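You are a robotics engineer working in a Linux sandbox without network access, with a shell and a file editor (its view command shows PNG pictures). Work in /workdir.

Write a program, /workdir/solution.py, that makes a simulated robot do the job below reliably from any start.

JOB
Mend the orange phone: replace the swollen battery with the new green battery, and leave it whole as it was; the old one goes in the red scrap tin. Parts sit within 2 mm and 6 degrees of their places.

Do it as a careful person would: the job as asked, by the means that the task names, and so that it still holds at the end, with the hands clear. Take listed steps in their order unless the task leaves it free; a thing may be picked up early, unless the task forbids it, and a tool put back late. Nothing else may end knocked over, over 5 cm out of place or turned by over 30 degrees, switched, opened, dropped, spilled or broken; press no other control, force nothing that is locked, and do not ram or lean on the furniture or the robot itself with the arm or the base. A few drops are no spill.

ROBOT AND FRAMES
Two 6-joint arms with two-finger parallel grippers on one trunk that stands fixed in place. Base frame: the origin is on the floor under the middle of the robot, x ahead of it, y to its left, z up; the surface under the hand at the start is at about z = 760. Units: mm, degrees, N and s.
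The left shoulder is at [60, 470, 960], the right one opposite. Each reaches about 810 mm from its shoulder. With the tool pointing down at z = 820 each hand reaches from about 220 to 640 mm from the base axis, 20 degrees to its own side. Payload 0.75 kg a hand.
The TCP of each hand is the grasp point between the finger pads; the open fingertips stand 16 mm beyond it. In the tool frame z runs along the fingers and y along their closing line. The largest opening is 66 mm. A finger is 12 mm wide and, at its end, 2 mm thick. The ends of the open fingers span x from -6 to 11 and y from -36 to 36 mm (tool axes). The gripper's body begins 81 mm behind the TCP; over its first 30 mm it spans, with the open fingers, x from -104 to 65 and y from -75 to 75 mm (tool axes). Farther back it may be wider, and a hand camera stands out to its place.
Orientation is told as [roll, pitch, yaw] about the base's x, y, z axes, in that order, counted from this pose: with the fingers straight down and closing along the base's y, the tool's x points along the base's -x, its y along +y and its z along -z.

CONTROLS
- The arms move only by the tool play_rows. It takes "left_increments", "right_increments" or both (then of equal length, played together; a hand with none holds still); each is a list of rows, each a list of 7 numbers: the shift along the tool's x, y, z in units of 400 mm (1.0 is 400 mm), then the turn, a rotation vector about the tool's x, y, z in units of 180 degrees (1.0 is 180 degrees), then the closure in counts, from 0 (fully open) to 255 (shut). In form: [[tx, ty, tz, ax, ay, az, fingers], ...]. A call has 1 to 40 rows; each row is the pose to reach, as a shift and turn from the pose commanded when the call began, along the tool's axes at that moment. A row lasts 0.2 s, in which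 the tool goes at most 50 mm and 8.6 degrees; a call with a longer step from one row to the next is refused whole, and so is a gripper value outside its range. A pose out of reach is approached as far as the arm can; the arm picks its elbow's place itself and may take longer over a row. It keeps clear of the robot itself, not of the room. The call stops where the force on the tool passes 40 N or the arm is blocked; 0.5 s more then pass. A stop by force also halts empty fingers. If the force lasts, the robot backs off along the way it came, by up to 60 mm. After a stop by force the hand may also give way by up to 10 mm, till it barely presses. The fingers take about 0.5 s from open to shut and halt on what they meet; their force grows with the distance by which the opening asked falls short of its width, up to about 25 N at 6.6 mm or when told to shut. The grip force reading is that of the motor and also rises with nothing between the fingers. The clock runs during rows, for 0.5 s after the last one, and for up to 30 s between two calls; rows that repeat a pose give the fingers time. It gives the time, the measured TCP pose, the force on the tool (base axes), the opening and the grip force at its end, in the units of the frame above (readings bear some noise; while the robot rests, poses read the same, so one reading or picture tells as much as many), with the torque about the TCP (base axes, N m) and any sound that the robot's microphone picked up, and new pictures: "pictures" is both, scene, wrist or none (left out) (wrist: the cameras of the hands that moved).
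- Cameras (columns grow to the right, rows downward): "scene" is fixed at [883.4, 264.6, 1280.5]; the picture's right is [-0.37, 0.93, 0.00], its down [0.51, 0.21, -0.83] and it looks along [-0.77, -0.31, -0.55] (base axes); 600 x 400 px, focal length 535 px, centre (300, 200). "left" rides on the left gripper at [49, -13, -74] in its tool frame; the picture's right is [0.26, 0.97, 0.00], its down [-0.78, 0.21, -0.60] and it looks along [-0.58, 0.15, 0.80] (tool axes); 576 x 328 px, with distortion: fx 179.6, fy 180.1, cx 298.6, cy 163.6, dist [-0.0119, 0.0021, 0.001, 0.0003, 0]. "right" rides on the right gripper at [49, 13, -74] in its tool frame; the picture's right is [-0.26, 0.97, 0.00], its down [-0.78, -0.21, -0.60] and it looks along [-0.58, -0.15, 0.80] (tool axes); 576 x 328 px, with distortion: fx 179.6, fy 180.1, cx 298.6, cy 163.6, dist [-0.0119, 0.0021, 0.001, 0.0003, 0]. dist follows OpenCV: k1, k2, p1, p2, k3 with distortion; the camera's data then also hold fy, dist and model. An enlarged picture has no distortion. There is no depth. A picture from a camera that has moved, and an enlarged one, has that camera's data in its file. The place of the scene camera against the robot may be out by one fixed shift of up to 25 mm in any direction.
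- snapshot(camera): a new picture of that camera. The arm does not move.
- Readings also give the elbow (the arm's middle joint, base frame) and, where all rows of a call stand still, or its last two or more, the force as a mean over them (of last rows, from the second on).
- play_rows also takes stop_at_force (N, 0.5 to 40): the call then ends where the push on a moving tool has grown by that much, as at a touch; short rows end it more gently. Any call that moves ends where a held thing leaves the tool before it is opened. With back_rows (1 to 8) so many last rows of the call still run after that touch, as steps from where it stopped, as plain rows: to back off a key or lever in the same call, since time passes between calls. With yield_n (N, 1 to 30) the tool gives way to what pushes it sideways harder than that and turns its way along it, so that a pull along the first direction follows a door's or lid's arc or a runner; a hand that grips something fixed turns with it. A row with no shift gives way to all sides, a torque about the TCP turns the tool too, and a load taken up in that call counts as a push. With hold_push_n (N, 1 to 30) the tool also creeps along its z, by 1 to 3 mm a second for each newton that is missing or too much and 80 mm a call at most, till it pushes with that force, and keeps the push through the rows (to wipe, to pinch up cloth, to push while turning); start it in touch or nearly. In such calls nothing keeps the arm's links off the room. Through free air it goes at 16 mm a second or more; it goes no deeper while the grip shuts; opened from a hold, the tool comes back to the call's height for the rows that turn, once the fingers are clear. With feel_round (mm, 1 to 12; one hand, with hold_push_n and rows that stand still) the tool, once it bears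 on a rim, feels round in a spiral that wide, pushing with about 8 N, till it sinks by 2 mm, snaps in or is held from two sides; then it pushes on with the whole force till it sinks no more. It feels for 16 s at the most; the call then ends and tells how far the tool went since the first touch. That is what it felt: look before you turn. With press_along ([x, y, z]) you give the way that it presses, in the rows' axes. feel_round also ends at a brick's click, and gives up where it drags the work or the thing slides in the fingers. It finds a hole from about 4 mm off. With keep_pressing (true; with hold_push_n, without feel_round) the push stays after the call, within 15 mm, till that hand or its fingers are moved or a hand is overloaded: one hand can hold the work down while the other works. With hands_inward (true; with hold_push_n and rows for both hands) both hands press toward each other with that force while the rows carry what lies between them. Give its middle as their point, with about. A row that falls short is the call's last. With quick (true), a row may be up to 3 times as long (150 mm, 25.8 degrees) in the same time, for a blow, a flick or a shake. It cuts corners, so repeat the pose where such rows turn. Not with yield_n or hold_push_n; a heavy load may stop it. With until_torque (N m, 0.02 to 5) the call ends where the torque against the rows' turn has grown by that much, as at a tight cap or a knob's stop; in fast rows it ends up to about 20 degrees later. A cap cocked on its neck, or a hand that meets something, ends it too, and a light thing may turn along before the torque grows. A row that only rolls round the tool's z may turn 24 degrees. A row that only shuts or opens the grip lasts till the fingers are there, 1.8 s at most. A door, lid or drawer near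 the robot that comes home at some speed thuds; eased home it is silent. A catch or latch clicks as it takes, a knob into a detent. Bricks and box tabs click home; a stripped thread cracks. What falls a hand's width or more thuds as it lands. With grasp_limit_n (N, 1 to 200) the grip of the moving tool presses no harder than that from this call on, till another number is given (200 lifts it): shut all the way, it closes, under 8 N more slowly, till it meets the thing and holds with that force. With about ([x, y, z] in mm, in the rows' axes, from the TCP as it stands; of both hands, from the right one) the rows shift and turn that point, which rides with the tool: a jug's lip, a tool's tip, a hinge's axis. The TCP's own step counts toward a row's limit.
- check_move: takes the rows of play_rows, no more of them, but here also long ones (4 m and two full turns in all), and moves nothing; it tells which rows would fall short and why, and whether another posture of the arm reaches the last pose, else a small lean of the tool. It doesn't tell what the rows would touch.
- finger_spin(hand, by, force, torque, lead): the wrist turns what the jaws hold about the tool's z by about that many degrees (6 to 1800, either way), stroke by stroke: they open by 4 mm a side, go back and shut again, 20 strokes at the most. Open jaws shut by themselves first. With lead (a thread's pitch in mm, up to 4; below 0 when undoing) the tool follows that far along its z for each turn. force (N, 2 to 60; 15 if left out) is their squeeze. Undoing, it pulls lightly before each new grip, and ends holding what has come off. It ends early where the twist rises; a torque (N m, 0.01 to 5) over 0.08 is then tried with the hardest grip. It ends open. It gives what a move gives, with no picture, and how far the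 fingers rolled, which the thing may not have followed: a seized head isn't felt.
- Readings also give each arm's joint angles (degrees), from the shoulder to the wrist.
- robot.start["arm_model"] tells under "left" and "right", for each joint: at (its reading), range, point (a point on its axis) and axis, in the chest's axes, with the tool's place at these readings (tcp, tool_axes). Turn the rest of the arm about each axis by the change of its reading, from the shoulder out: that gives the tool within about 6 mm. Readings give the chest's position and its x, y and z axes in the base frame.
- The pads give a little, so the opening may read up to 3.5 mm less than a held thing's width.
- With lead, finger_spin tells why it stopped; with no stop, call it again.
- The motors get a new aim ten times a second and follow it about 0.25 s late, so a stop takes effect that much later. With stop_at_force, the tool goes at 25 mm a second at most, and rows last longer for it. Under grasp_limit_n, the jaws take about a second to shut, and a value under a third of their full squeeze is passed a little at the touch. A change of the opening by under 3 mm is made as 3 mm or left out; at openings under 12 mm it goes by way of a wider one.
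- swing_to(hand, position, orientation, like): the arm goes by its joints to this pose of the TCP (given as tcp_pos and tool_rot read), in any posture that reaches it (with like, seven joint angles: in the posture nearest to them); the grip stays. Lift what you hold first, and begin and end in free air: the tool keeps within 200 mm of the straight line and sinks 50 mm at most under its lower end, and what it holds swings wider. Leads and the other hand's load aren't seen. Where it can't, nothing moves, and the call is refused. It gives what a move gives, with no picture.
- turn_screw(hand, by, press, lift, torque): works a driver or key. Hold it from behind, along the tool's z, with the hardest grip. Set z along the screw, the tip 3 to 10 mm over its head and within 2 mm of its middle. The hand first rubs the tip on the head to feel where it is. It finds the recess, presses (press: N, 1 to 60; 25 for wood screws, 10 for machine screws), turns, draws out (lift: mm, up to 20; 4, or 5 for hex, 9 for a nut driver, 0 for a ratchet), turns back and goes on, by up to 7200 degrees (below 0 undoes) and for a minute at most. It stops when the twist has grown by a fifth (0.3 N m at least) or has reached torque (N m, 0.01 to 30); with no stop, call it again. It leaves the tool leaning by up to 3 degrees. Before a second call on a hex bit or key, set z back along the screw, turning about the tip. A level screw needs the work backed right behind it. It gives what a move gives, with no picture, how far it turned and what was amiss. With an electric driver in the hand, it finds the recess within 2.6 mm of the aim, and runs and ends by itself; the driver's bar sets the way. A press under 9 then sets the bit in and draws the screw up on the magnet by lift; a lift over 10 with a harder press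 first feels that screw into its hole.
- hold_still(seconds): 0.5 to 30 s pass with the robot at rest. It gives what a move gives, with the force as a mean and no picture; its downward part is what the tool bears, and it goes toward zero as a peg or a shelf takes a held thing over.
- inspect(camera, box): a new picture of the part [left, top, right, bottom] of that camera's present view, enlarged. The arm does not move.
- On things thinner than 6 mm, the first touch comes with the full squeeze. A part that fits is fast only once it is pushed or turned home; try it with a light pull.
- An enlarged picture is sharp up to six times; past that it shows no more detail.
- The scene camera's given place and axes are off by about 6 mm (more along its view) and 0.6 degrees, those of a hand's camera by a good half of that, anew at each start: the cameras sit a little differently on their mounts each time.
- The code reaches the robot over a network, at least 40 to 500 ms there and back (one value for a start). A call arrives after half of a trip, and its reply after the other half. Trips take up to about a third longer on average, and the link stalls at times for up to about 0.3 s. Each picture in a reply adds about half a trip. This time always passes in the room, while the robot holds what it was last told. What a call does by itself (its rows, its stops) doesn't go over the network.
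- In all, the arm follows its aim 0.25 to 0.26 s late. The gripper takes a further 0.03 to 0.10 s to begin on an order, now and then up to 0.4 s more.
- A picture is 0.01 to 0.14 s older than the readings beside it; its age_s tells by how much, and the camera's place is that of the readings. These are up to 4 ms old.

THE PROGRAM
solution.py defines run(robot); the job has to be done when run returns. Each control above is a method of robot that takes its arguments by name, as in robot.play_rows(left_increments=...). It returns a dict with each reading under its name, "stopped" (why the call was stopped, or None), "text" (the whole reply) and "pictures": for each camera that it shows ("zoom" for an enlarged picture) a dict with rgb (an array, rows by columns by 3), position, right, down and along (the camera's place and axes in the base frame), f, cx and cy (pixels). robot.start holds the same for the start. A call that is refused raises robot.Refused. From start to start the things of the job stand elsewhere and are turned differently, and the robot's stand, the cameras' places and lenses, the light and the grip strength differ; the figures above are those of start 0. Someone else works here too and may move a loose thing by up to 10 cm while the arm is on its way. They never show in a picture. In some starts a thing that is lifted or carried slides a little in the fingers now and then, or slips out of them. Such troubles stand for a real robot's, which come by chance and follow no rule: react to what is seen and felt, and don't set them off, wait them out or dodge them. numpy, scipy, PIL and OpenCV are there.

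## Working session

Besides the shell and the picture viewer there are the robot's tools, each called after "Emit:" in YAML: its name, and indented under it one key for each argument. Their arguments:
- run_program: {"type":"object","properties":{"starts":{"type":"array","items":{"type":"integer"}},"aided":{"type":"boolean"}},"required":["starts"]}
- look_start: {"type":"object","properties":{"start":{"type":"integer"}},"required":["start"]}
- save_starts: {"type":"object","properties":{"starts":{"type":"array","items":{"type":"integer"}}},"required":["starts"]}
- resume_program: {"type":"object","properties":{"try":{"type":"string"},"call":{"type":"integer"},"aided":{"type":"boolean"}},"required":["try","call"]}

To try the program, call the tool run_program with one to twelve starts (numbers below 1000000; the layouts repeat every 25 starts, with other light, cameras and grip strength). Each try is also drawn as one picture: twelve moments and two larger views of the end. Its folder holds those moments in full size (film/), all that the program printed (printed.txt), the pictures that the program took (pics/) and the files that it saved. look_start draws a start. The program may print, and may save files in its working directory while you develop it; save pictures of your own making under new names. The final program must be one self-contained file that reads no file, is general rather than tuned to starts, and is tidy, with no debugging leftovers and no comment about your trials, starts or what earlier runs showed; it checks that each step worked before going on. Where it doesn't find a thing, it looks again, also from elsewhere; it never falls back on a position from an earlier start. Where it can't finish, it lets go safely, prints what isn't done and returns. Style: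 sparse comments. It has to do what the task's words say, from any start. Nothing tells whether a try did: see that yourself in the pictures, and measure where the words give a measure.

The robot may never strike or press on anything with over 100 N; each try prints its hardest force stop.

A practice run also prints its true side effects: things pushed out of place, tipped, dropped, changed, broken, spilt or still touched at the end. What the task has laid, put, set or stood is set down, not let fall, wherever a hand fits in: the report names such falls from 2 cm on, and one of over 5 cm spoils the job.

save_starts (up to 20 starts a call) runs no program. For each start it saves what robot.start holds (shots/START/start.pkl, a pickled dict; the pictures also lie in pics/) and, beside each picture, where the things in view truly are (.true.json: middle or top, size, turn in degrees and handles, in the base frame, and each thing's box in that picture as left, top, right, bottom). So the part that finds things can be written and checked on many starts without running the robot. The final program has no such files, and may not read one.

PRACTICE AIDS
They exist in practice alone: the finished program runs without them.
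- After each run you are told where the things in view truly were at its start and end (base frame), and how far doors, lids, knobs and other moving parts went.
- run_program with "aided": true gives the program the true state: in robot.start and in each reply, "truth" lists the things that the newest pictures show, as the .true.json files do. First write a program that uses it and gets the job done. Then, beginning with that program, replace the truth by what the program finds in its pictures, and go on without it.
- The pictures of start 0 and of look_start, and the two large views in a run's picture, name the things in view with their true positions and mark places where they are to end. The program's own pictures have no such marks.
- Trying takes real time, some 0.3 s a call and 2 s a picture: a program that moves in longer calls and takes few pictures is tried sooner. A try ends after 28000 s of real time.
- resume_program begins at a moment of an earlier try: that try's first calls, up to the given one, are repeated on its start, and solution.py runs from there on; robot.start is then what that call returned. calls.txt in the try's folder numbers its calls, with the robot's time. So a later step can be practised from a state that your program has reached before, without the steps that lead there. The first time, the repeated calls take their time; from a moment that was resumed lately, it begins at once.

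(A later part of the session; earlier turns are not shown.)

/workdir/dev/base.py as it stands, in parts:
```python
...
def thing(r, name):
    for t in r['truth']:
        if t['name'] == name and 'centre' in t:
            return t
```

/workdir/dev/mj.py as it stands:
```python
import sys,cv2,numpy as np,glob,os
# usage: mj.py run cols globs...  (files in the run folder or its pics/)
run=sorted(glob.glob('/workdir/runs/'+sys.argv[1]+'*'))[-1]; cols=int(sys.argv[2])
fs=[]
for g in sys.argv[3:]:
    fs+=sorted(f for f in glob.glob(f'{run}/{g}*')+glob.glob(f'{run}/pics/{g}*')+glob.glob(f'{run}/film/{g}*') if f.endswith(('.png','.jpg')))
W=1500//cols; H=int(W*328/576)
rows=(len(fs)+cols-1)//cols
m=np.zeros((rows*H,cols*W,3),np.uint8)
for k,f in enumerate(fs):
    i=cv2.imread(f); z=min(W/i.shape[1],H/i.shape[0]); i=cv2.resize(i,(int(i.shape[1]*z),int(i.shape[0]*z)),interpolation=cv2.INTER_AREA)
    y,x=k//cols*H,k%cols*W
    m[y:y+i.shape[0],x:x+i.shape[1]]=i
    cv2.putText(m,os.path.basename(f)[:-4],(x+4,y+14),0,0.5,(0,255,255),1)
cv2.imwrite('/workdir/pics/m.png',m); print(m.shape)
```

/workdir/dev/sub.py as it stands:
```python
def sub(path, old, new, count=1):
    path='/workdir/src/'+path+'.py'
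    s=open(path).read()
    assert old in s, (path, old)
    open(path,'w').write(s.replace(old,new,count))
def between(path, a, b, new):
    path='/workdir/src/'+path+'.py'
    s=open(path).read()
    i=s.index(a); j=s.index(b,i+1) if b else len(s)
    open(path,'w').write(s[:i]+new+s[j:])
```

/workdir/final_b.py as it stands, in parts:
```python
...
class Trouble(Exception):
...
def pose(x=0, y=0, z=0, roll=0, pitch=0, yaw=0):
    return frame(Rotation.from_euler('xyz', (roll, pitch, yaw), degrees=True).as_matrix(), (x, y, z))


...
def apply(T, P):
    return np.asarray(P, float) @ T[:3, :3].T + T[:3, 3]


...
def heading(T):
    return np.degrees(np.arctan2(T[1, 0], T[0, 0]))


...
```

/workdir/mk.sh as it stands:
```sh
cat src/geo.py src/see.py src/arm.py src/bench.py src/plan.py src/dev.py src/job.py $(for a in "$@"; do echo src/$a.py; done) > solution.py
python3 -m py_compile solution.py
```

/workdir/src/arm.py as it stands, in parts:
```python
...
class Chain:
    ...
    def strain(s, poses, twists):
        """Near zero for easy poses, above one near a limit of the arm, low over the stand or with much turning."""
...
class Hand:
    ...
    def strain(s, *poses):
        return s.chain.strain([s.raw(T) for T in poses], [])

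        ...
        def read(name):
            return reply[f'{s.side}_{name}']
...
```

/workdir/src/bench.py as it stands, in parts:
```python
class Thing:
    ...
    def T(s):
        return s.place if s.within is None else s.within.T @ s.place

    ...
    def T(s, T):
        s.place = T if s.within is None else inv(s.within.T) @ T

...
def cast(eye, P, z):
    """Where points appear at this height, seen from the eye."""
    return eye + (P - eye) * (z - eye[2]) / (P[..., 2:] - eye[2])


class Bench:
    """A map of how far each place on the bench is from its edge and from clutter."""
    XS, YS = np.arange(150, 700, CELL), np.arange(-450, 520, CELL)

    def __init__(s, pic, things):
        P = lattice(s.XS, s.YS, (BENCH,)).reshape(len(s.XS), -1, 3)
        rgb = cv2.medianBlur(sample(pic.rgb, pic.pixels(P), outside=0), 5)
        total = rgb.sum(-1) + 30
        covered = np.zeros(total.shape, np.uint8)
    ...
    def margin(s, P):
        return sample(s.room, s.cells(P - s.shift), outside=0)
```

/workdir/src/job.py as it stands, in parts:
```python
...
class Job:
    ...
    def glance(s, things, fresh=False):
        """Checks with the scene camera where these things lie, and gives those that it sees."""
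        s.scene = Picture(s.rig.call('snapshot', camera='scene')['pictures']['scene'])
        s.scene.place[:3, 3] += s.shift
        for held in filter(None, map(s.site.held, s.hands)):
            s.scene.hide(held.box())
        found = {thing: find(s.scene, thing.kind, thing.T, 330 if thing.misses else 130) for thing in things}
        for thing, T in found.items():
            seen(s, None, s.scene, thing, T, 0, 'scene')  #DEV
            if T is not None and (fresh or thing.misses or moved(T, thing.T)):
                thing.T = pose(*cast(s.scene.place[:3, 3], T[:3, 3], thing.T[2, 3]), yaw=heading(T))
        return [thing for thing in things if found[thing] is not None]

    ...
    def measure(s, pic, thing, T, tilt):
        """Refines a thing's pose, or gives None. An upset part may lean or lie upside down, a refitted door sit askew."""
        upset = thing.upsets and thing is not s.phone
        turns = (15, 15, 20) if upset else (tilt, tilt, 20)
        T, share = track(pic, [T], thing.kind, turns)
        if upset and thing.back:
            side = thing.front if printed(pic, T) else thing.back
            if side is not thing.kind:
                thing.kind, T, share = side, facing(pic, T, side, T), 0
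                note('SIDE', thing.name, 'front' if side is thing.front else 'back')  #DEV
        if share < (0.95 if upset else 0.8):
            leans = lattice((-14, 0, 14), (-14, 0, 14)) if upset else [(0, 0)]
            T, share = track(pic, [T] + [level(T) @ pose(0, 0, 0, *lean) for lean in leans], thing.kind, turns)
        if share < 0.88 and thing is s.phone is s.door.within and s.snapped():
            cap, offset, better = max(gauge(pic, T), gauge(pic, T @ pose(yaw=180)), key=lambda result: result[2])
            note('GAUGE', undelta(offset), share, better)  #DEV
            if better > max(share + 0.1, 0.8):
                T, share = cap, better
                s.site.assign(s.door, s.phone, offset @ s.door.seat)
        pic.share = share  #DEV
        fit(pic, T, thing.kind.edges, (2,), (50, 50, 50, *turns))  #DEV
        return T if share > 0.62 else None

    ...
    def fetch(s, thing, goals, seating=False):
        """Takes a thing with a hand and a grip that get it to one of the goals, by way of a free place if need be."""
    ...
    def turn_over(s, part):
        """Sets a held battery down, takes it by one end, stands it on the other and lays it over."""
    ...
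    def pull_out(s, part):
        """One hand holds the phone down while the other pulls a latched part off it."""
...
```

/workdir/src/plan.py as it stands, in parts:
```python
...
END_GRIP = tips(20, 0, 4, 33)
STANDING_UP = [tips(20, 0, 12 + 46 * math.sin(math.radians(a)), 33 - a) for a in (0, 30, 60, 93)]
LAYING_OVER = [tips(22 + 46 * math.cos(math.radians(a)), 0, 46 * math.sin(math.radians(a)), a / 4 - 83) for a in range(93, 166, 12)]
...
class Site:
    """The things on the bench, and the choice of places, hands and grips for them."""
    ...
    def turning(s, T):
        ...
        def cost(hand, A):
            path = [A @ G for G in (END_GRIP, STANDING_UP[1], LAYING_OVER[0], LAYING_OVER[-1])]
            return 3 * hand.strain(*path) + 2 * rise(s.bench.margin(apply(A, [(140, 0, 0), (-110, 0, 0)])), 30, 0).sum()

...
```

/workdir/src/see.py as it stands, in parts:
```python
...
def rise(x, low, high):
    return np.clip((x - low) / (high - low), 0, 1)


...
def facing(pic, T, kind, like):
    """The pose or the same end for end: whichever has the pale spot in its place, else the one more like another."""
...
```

```bash
cd /workdir && sed -n '/== flip n0/,$p' runs/068_start146/log.txt | cut -c1-190 | grep -v settled | head -90; grep -m3 -B3 'lies elsewhere' runs/068_start158/log.txt | cut -c1-200 | head -5
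```

```text
== flip n0  (call 15, t 27.2)
   truth: phone [339, 81, 767] y13 t0 | new [319, -72, 779] y-4 t0 | door [324, 78, 772] y13 t0
CHECKPOINT stepflipn0 15
   fetch new battery right [ 0. 0. 2.5 0. 10. 0. ] 0.0
   #18 right wide new at [317.2 -70.9 775.9 0. 0.4 -7.2] tip [-1.9 -0.6 47.9 0.3 9.8 3.3] [[0.98, 0.96]]
   #19 right zoom new at [316.7 -71.3 775.9 1.2 1.8 -7.3] tip [-2.6 1. 47.8 -1. 8.5 3.2] 0.96
   #22 right zoom new at [318.3 -70.6 776.6 0.5 -0.4 -7.2] tip [-1.6 -0.2 10.8 1. 12.4 -0.3] 0.96
   #34 right zoom new at [317.9 -71.1 776.7 0.8 0.8 -7.2] tip [ 0.1 0.9 2.3 -0.2 9. -0.4] 0.95
   #36 right zoom new at [317.3 -70.4 776.9 0.1 0.5 -7.3] tip [-0.3 0.2 2.2 0.3 9.2 -0. ] 0.98
Trouble: (test) side before front
   #39 right held new at [318.6 12.2 795.5 0.4 -0.3 22.9] tip [-0.2 0.1 2.3 -0. 9.8 -0.2] 0.88
   right lowered 4 [ 0.6 0.7 12.5 0.2 0. -0. ] F [-2. -5.4 7.6]
   #49 right wide new at [320.8 12.6 760.3 0.2 -0.1 22.3] tip [ 2.7 1.7 55.1 0.1 9.9 0.5] [[1.07, 0.99]]
   #50 right zoom new at [320.7 12.7 760.2 0.5 -0.3 22.6] tip [ 2.9 1.8 55.2 -0.2 10.1 0.2] 0.94
   #53 left wide new at [323.2 10.7 759.4 0.3 0.2 29.7] tip [19.4 0.6 47.2 -0.1 32.5 -7.5] [[1.05, 0.98], [0.76, 0.49]]
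   #54 left zoom new at [323.2 10.8 759.2 1. -0.6 29.6] tip [20.1 1.2 47.1 -1. 33.2 -8. ] 1.0
   #58 left zoom new at [324.2 9.6 759.9 1.1 -0.5 29.7] tip [19.6 1.8 11.9 -0.1 32.9 0. ] 1.0
   #63 left zoom new at [323.6 9.4 760.2 1.3 -0.5 29.6] tip [19.4 -1.1 5.2 -0.4 33.1 -0. ] 0.99
   #65 left zoom new at [323.8 8.6 759.5 1.5 -0.5 29. ] tip [20.1 -0.1 4.6 -0.6 33.2 0.5] 1.0
   left lowered 6 [-0.1 0.6 9.4 0.9 -0. -0.2] F [-3.8 7.6 7.4]
   laid over [ 0.2 0.5 -6.6 0. 0. 0. ] [-23.7 -1.4 7.5 -0.6 -42.1 0.2] [ 0.1 -5.8 -0.3] 32.7
== flip n1  (call 81, t 107.8)
   truth: phone [339, 82, 767] y13 t0 | new [328, 6, 763] y28 t180 | door [324, 78, 772] y13 t0
CHECKPOINT stepflipn1 81
   fetch new battery right [ 0. 0. 2.5 0. -10. 0. ] 1.02
   #84 right wide new at [328. 6.7 759.2 0. 0.2 24.6] tip [ -2.7 3.3 48.3 1.4 -10.6 4.3] [[1.22, 0.56]]
   SIDE new battery back
   #85 right zoom new at [326.6 6.3 759.7 1.1 0.1 24.7] tip [ -1.1 4. 47.8 0.3 -10.4 4.4] 0.92
   #88 right zoom new at [326.9 5.8 759.5 1.2 0.1 24.5] tip [-0.5 -0.2 12.1 -0.2 -9.8 0.1] 0.91
   #98 right zoom new at [327.6 5.8 759.2 1.1 0.2 24.4] tip [ -1.4 0.7 2.2 0.4 -10. -0.3] 0.91
   #100 right zoom new at [327.4 5.8 759.3 1.2 0.4 24.4] tip [ -1.5 0.2 2.1 0.3 -10.2 -0.2] 0.9
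Trouble: (test) side before back
   #103 right held new at [330.2 9.9 795.8 0.4 -0.4 24.8] tip [-1.8 0.4 2.6 0. -9.7 -0.4] 0.73
   right lowered 7 [ 0.9 1.5 11. 0.5 -0.2 0.2] F [0.7 0.8 9.2]
   #116 right wide new at [330.4 12.2 757.9 -0.4 1.6 24.3] tip [ -2.8 -0.2 57.8 0.9 -11.5 -0.4] [[1.22, 0.99]]
   #117 right zoom new at [329.6 12.1 758.5 -0.1 1.6 24.3] tip [ -2.1 -0.1 57.2 0.6 -11.5 -0.3] 0.88
   #120 left wide new at [331.4 9.7 758.5 0.2 -0.1 31.8] tip [20.9 3.7 43.3 1. 33.2 -7. ] [[1.19, 1.0]]
   #121 left zoom new at [331.5 9.8 758.8 0.9 -0.5 31.6] tip [21.2 4.2 42.8 0.1 33.6 -7.4] 1.0
   #125 left zoom new at [332. 9.2 759.1 1.1 -0.4 31.7] tip [19.7 1.8 9.9 -0.1 32.6 -0.3] 0.99
   #130 left zoom new at [332.1 8.5 759.2 1.5 -0.5 31.7] tip [20.6 -0.8 5.1 -0.5 33.6 0.6] 0.99
   #132 left zoom new at [331.8 8.6 759.2 1.7 -0.6 31.8] tip [20.9 -0.2 4.8 -0.5 33.5 0.3] 0.97
   left lowered 7 [-0.5 -0.2 10.3 0.4 -0.2 -0.2] F [-1.9 3.6 8.3]
   laid over [-0.5 0.1 -5.7 0. 0. 0. ] [-23.8 -2.3 11.4 -0.4 -42.2 0.3] [-0.1 -1. 0.4] 33.0
== flip n2  (call 149, t 189.8)
   truth: phone [339, 82, 767] y13 t0 | new [335, 6, 763] y30 t0 | door [324, 78, 772] y13 t0
CHECKPOINT stepflipn2 149
   fetch new battery left [-14. 0. 2.5 0. 10. 0. ] 1.25
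   #152 left wide new at [395.2 13.6 763.2 -0.1 -0.3 35.8] tip [-67.4 35.3 39.5 2.4 9.3 -3.7] [[0.63, 0.84], [0.51, 0.82]]
   #153 left zoom new at [396.7 14.9 760.1 0.1 -0.2 35.5] tip [-69.6 34.9 42.3 2.2 9.1 -3.4] 1.0
   #155 left wide new at [398. 9.8 759.5 -0. -0.3 35.3] tip [-8. 3.3 46.4 0.4 10. 0.6] [[1.05, 1.0], [0.77, 0.6]]
   #156 left zoom new at [397.9 9.8 759.2 -0. -0.5 35.3] tip [-7.8 3.3 46.8 0.3 10.2 0.5] 1.0
Trouble: the new battery lies elsewhere
   at call 156 [('left', array([389.3,   7.7, 805.9]), 44.9, array([ 0.6, -0.1,  1.3])), ('right', array([ 231. , -219.1,  965.1]), 65.7, array([2. , 2.9, 0.1]))]
   truth: phone [339, 82, 767] y13 t0 | new [398, 11, 763] y31 t0 | door [324, 78, 772] y13 t0
   fetch new battery right [ 0. 0. 3.3 0. -20. 0. ] 1.9
   #160 right wide new at [397. 11.2 758.2 0.2 -0.7 28.2] tip [ -1.1 -0.5 48.2 -0.1 -19.3 7.4] [[1.06, 0.92]]
   #161 right zoom new at [396.9 11.4 758.3 1.7 -0.5 28.3] tip [ -1.2 0.6 48.1 -1.6 -19.3 7.7] 0.9
   #164 right zoom new at [397.7 10.4 759.1 1.9 -0.1 28.4] tip [ -0.6 1.7 11.5 -0.3 -20.1 0. ] 0.91
   #168 right zoom new at [398. 10.5 758.8 1.9 -0.1 28.5] tip [ -0.2 0.8 3.1 0.2 -20.2 0. ] 0.93
   #170 right zoom new at [399.9 9.1 759.2 2.4 0. 28.2] tip [ 0. 0.2 2.9 -0.3 -20.2 0.2] 0.94
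Trouble: (test) side before front
   #173 right held new at [371.2 21.6 797.7 -0. -0.2 28.7] tip [ -0.1 0.2 3.1 0. -20.1 -0. ] 0.89
   right lowered 8 [ 1.5 2.7 10.9 0.8 -0.2 -0.3] F [1.2 2.5 8.5]
   #187 right wide new at [370.5 22.9 755.7 0.8 -1.1 27.1] tip [ 2.7 1.2 61.7 0.1 -19.2 0.3] [[0.91, 0.79]]
   #188 right zoom new at [369.6 21.9 754.5 1.4 -1. 27.3] tip [ 3.8 2.3 63. -0.6 -19.3 0.4] 0.77
   #191 left wide new at [372.4 21.1 759.2 0.4 0.1 34.8] tip [18.4 2.5 39.6 0.8 33. -6.8] [[1.06, 0.98]]
   #192 left zoom new at [372.4 21.1 759.2 1.1 -0.5 34.8] tip [18.8 2.9 39.4 -0.1 33.5 -7.4] 1.0
   #196 left zoom new at [373. 20.1 759.8 1.3 -0.4 34.8] tip [20. 1.1 11.7 -0.5 33. -0.2] 1.0
   #200 left zoom new at [372.8 20. 759.6 1.5 -0.4 34.7] tip [19.9 -1.8 7.7 -0.4 33.2 0.2] 1.0
   left lowered 5 [ 1.6 0.1 22.4 -0.1 0.1 0.5] F [-2.7 3.3 8.5]
   drawn -12 [-3.3 4.3 8.1]
   #215 left wide new at [376.9 11.6 759.8 0.2 0.2 35.1] tip [24. -2.6 46.2 0.3 32.6 -0.2] [[1.09, 0.99]]
   #216 left zoom new at [376.8 11.6 759.6 1.1 -0.3 34.9] tip [24.5 -1.9 46.2 -0.7 33.1 -0.6] 1.0
   #219 left zoom new at [377.2 11.2 759.5 1.3 -0.3 34.9] tip [19.5 1. 13.8 -0.1 33. -0.3] 0.99
   #230 left zoom new at [377.2 11. 759.7 1.4 -0.3 34.9] tip [20.3 -1.4 5. -0.9 33.1 -0.1] 0.99
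   #232 left zoom new at [377.3 10.5 760.1 1.6 -0.3 33.9] tip [20.9 -0.1 4.7 -1. 33. 0.7] 0.99
   left lowered 5 [-0.4 -0.9 10.1 0.3 -0.5 -0.2] F [-1.7 0.6 6.5]
   laid over [-0.8 -0.5 -5.9 0. 0. 0. ] [-26.5 -2.6 8.2 -0.5 -42. -0.3] [ 0.2 -7. -0.4] 32.7
   #249 left wide new at [ 377.3 -0. 751.1 -0.2 -0.2 -142.8] tip [-6.1 -8.5 68.8 0.5 -9.7 86.5] [[1.23, 0.57]]
   SIDE new battery back
   #250 left zoom new at [ 380.3 3.3 752.2 -1.3 -0.7 -142.8] tip [ -1. -9. 67.5 1.1 -10.7 86.4] 0.67
   #59 right zoom new at [ 346.2 -155.9 759.9 0.8 -0.4 113.8] tip [-23.5 -1.2 48.6 1.1 32.9 179.6] 0.94
   #62 right wide new at [ 352.6 -160.3 762.7 0.1 1. 112.5] tip [27.5 3.8 47.5 0.9 31.4 1.8] [[1.08, 0.91]]
   #63 right zoom new at [ 352.7 -160.6 761.9 -0.1 2. 112.7] tip [27. 3.5 48.7 1.1 30.4 1.7] 0.91
Trouble: the new battery lies elsewhere
--
```

```bash
cd /workdir && ls runs/068_start146/pics/*.png | xargs -n1 basename | tr '\n' ' '; python3 dev/mj.py 068_start146 3 '14[89]_' '15[0-9]_' '16[0-9]_' fit249 fit250 fit188
```

```text
000_left.png 000_right.png 000_scene.png 006_zoom.png 010_zoom.png 012_scene.png 014_left.png 015_zoom.png 018_scene.png 019_scene.png 020_scene.png 022_right.png 023_zoom.png 027_zoom.png 041_zoom.png 043_zoom.png 047_zoom.png 059_right.png 060_zoom.png 064_left.png 065_zoom.png 070_zoom.png 076_zoom.png 078_zoom.png 081_left.png 090_left.png 093_left.png 099_scene.png 101_right.png 102_zoom.png 106_zoom.png 117_zoom.png 120_zoom.png 123_zoom.png 138_right.png 139_zoom.png 143_left.png 144_zoom.png 148_zoom.png 154_zoom.png 156_zoom.png 159_left.png 168_left.png 171_left.png 176_scene.png 178_left.png 179_zoom.png 181_left.png 182_zoom.png 185_scene.png 187_right.png 188_zoom.png 191_zoom.png 196_zoom.png 198_zoom.png 201_zoom.png 216_right.png 217_zoom.png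 221_left.png 222_zoom.png 226_zoom.png 230_zoom.png 247_left.png 248_zoom.png 251_zoom.png 262_zoom.png 264_zoom.png 267_left.png 274_left.png 276_left.png 283_left.png 284_zoom.png (852, 1500, 3)
```

View /workdir/pics/m.png

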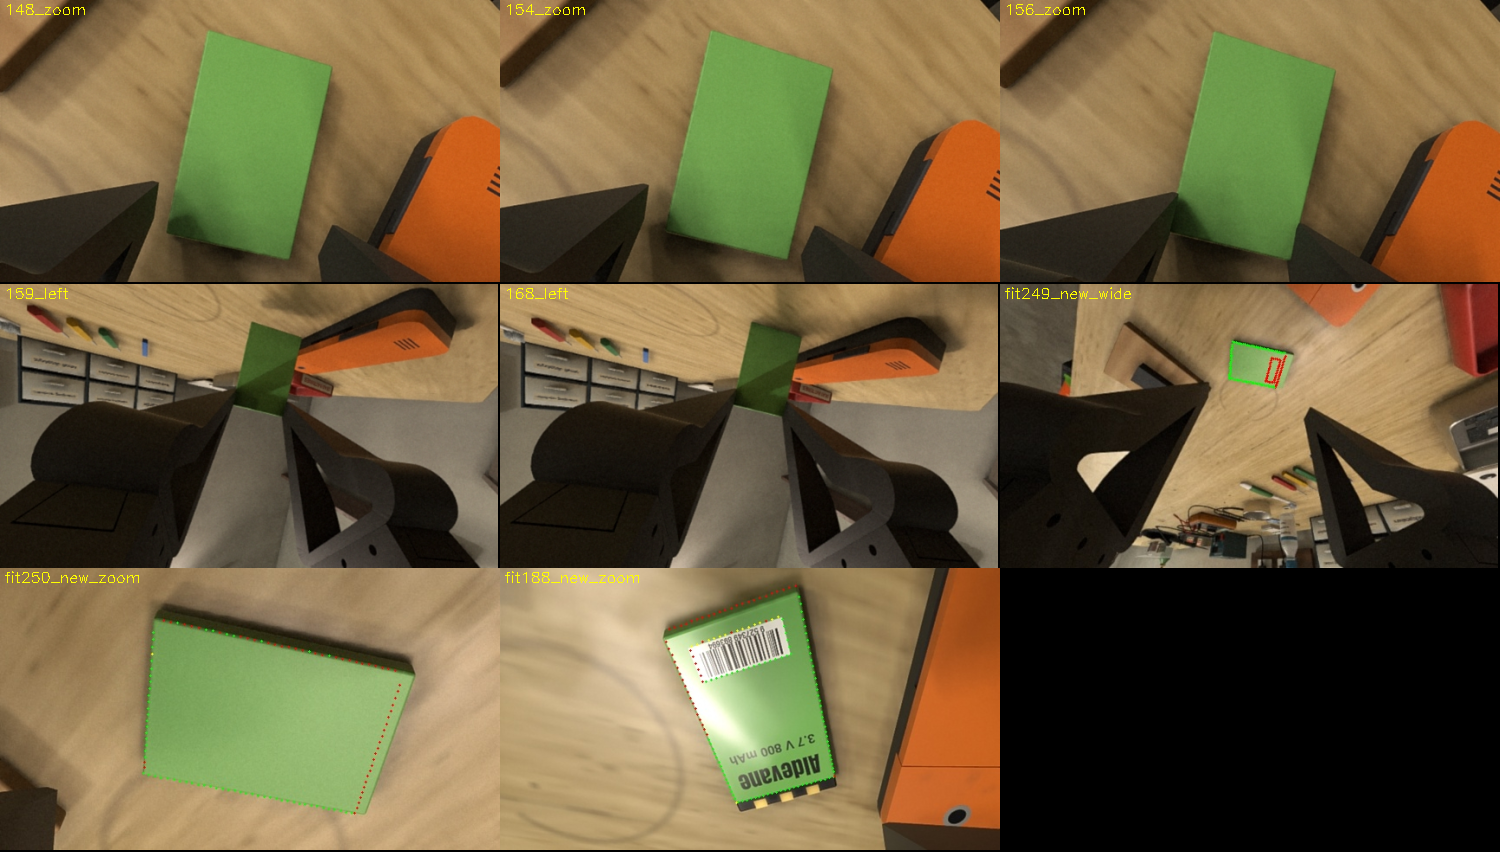

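```bash
cd /workdir && python3 - <<'E'
exec(open('/workdir/dev/sub.py').read())
sub('job',"thing.kind, T, share = side, facing(pic, T, side, T), 0","thing.kind, T, share = side, facing(pic, at_height(pic, T, thing.T[2, 3]), side, thing.T), 0")
sub('job',"pose(*cast(s.scene.place[:3, 3], T[:3, 3], thing.T[2, 3]), yaw=heading(T))","at_height(s.scene, T, thing.T[2, 3])",2)
sub('bench','''class Bench:''','''def at_height(pic, T, z):
    return pose(*cast(pic.place[:3, 3], T[:3, 3], z), yaw=heading(T))


class Bench:''')
sub('plan',"return 3 * hand.strain(*path) + 2 * rise(","return 2 * hand.strain(*path) + rise(")
E
cat > src/x13.py <<'E'


_turning, _turn_over, _scrap, _seat = Site.turning, Job.turn_over, Job.scrap_old, Job.seat
_flipped = set()
def _one_way(s, T):
    def cost(hand, A):
        path = [A @ G for G in (END_GRIP, STANDING_UP[1], LAYING_OVER[0], LAYING_OVER[-1])]
        return 2 * hand.strain(*path) + rise(s.bench.margin(apply(A, [(140, 0, 0), (-110, 0, 0)])), 30, 0).sum()
    return min(((cost(hand, T), hand, T) for hand in s.hands), key=lambda way: way[0])
def _spoil(s, part):
    Site.turning = _one_way
    try:
        s.turn_over(part)
    finally:
        Site.turning = _turning
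    _flipped.add(part)
    raise Trouble('injected flip of the ' + part.name)
def _scrap2(s):
    if s.old not in _flipped:
        if s.old.within is s.phone:
            s.pull_out(s.old)
        else:
            s.fetch(s.old, [s.old.T])
        _spoil(s, s.old)
    _scrap(s)
def _seat2(s, part):
    if part is s.new and part not in _flipped:
        s.fetch(part, [part.T])
        _spoil(s, part)
    _seat(s, part)
Job.scrap_old, Job.seat = _scrap2, _seat2
E
sh mk.sh x13
```

```text
(no output)
```

Emit:
run_program:
  starts: [147,148,153,158]
  aided: true

```text
start 147: the program ran to its end; ended at 684 s after 526 calls; force stops 0; side effects: none; picture: runs/069_start147/film.png
truly, at the start (base frame, mm): orange phone middle [314.0, 23.0, 767.0], turned -89.0 degrees; new green battery middle [426.0, -74.0, 779.0], turned -91.0 degrees; orange battery door middle [299.0, 22.0, 772.0], turned -89.0 degrees; red scrap tin top [324.0, 136.0, 764.0], turned 31.0 degrees; battery rest middle [426.0, -74.0, 768.0], turned -91.0 degrees; red scrap tin middle [324.0, 136.0, 771.0], turned 31.0 degrees; flat screwdriver middle [562.0, -74.0, 765.0], turned 4.0 degrees; star screwdriver middle [562.0, -102.0, 765.0], turned 1.0 degrees; cross-head screwdriver middle [562.0, -130.0, 765.0], turned -2.0 degrees; scrap tray middle [560.0, 210.0, 775.0], turned -87.0 degrees; scrap circuit board middle [560.0, 211.0, 765.0], turned -87.0 degrees; scrap circuit board middle [557.0, 267.0, 765.0], turned -87.0 degrees; scrap circuit board middle [563.0, 155.0, 765.0], turned -87.0 degrees; plastic pry tool middle [560.0, -35.0, 762.0], turned 2.0 degrees; cleaning brush middle [570.0, -195.0, 768.0], turned 0.0 degrees; small steel dish middle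 [600.0, -275.0, 774.0], turned -90.0 degrees
truly, at the end (base frame, mm): orange phone middle [315.0, 22.0, 767.0], turned -89.0 degrees; new green battery middle [305.0, 21.0, 769.0], turned -90.0 degrees; orange battery door middle [299.0, 21.0, 772.0], turned -89.0 degrees; swollen battery middle [328.0, 135.0, 767.0], turned 1.0 degrees; red scrap tin top [325.0, 136.0, 764.0], turned 31.0 degrees; battery rest middle [426.0, -74.0, 768.0], turned -91.0 degrees; red scrap tin middle [325.0, 136.0, 771.0], turned 31.0 degrees; cleaning brush middle [570.0, -195.0, 768.0], turned 0.0 degrees; cross-head screwdriver middle [562.0, -130.0, 765.0], turned -2.0 degrees; black test lead plug middle [545.0, -474.0, 797.0], turned -90.0 degrees; small steel dish middle [600.0, -275.0, 774.0], turned -90.0 degrees; scrap tray middle [560.0, 210.0, 775.0], turned -87.0 degrees; star screwdriver middle [562.0, -102.0, 765.0], turned 1.0 degrees; scrap circuit board middle [560.0, 211.0, 765.0], turned -87.0 degrees; scrap circuit board middle [557.0, 267.0, 765.0], turned -87.0 degrees; scrap circuit board middle [563.0, 155.0, 765.0], turned -87.0 degrees
truly, parts that move: multimeter dial turns from 0 (shut) to 100 (open) degrees: 0 at the start, 0 to 0 on the way, 0 at the end; kitchen scale tare button slides from 0 (shut) to 2 (open) mm: -0 at the start, -0 to -0 on the way, -0 at the end
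Trouble: stopped in row 10 (right hand): the held thing left the tool; the commanded pose is now the measured one
Trouble: injected flip of the swollen battery
Trouble: injected flip of the new battery
Trouble: the new battery lay upside down
Done.

start 148: the program ran to its end; ended at 1532 s after 1145 calls; force stops 0; side effects: none; picture: runs/069_start148/film.png
truly, at the start (base frame, mm): orange phone middle [454.0, 95.0, 767.0], turned -79.0 degrees; new green battery middle [479.0, -75.0, 779.0], turned -75.0 degrees; orange battery door middle [439.0, 92.0, 772.0], turned -79.0 degrees; red scrap tin top [456.0, 226.0, 764.0], turned -96.0 degrees; red scrap tin middle [456.0, 226.0, 771.0], turned -96.0 degrees; battery rest middle [479.0, -75.0, 768.0], turned -75.0 degrees; scrap circuit board middle [707.0, 267.0, 765.0], turned -87.0 degrees; scrap tray middle [710.0, 210.0, 775.0], turned -87.0 degrees; scrap circuit board middle [710.0, 211.0, 765.0], turned -87.0 degrees; scrap circuit board middle [713.0, 155.0, 765.0], turned -87.0 degrees; star screwdriver middle [712.0, -102.0, 765.0], turned 1.0 degrees; cross-head screwdriver middle [712.0, -130.0, 765.0], turned -2.0 degrees; flat screwdriver middle [712.0, -74.0, 765.0], turned 4.0 degrees
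truly, at the end (base frame, mm): 
truly, parts that move: kitchen scale tare button slides from 0 (shut) to 2 (open) mm: -0 at the start, -0 to -0 on the way, -0 at the end
Trouble: injected flip of the swollen battery
Trouble: the fingers do not get to the new battery
Trouble: the fingers do not get to the new battery
Trouble: the fingers do not get to the new battery
Trouble: the fingers do not get to the new battery
Trouble: the fingers do not get to the new battery
Trouble: the fingers do not get to the new battery
Trouble: the fingers do not get to the new battery
Trouble: the fingers do not get to the new battery
Trouble: the fingers do not get to the new battery
Trouble: the fingers do not get to the new battery
Trouble: the fingers do not get to the new battery
Trouble: the fingers do not get to the new battery
Not done: fit the new battery, refit the door, put the phone back

start 153: the program ran to its end; ended at 629 s after 449 calls; force stops 0; side effects: none; picture: runs/069_start153/film.png
truly, at the start (base frame, mm): orange phone middle [378.0, -152.0, 767.0], turned -83.0 degrees; new green battery middle [411.0, -50.0, 779.0], turned -75.0 degrees; orange battery door middle [363.0, -154.0, 772.0], turned -83.0 degrees; red scrap tin top [451.0, 126.0, 764.0], turned -44.0 degrees; red scrap tin middle [451.0, 126.0, 771.0], turned -44.0 degrees; battery rest middle [411.0, -50.0, 768.0], turned -75.0 degrees; cleaning brush middle [670.0, -195.0, 768.0], turned 0.0 degrees; black test lead plug middle [645.0, -474.0, 797.0], turned -90.0 degrees; small steel dish middle [700.0, -275.0, 774.0], turned -90.0 degrees; black test lead middle [710.0, -382.0, 765.0]; flat screwdriver middle [662.0, -74.0, 765.0], turned 4.0 degrees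; multimeter dial middle [698.0, -490.0, 794.0], turned to 0.0 degrees (shut 0.0, open 100.0); multimeter middle [700.0, -490.0, 775.0], turned -90.0 degrees; black test probe middle [736.0, -424.0, 766.0], turned 0.0 degrees; lid middle [830.0, -275.0, 878.0], turned -90.0 degrees; plastic pry tool middle [660.0, -35.0, 762.0], turned 2.0 degrees
truly, at the end (base frame, mm): orange phone middle [379.0, -151.0, 767.0], turned -84.0 degrees; new green battery middle [369.0, -152.0, 769.0], turned -84.0 degrees; orange battery door middle [364.0, -153.0, 772.0], turned -83.0 degrees; swollen battery middle [451.0, 128.0, 767.0], turned 136.0 degrees; red scrap tin top [451.0, 126.0, 764.0], turned -44.0 degrees; red scrap tin middle [451.0, 126.0, 771.0], turned -44.0 degrees; battery rest middle [411.0, -50.0, 768.0], turned -75.0 degrees; scrap tray middle [660.0, 210.0, 775.0], turned -87.0 degrees; cleaning brush middle [670.0, -195.0, 768.0], turned 0.0 degrees; cross-head screwdriver middle [662.0, -130.0, 765.0], turned -2.0 degrees; black test lead plug middle [645.0, -474.0, 797.0], turned -90.0 degrees; red test lead plug middle [645.0, -506.0, 797.0], turned -90.0 degrees; small steel dish middle [700.0, -275.0, 774.0], turned -90.0 degrees
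truly, parts that move: multimeter dial turns from 0 (shut) to 100 (open) degrees: 0 at the start, 0 to 0 on the way, 0 at the end; kitchen scale tare button slides from 0 (shut) to 2 (open) mm: -0 at the start, -0 to -0 on the way, -0 at the end
Trouble: injected flip of the swollen battery
Trouble: injected flip of the new battery
Trouble: the new battery lay upside down
Done.

start 158: the program ran to its end; ended at 698 s after 490 calls; force stops 0; side effects: none; picture: runs/069_start158/film.png
truly, at the start (base frame, mm): orange phone middle [361.0, 53.0, 767.0], turned -81.0 degrees; new green battery middle [440.0, -50.0, 779.0], turned -65.0 degrees; orange battery door middle [346.0, 50.0, 772.0], turned -81.0 degrees; red scrap tin top [385.0, 192.0, 764.0], turned -94.0 degrees; battery rest middle [440.0, -50.0, 768.0], turned -65.0 degrees; flat screwdriver middle [612.0, -74.0, 765.0], turned 4.0 degrees; star screwdriver middle [612.0, -102.0, 765.0], turned 1.0 degrees; red scrap tin middle [385.0, 192.0, 771.0], turned -94.0 degrees; cross-head screwdriver middle [612.0, -130.0, 765.0], turned -2.0 degrees; plastic pry tool middle [610.0, -35.0, 762.0], turned 2.0 degrees; cleaning brush middle [620.0, -195.0, 768.0], turned 0.0 degrees; small steel dish middle [650.0, -275.0, 774.0], turned -90.0 degrees; scrap circuit board middle [613.0, 155.0, 765.0], turned -87.0 degrees; scrap tray middle [610.0, 210.0, 775.0], turned -87.0 degrees; scrap circuit board middle [610.0, 211.0, 765.0], turned -87.0 degrees
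truly, at the end (base frame, mm): 
Trouble: injected flip of the swollen battery
Trouble: the new battery lies elsewhere
Trouble: injected flip of the new battery
Trouble: the new battery lay upside down
Done.
```

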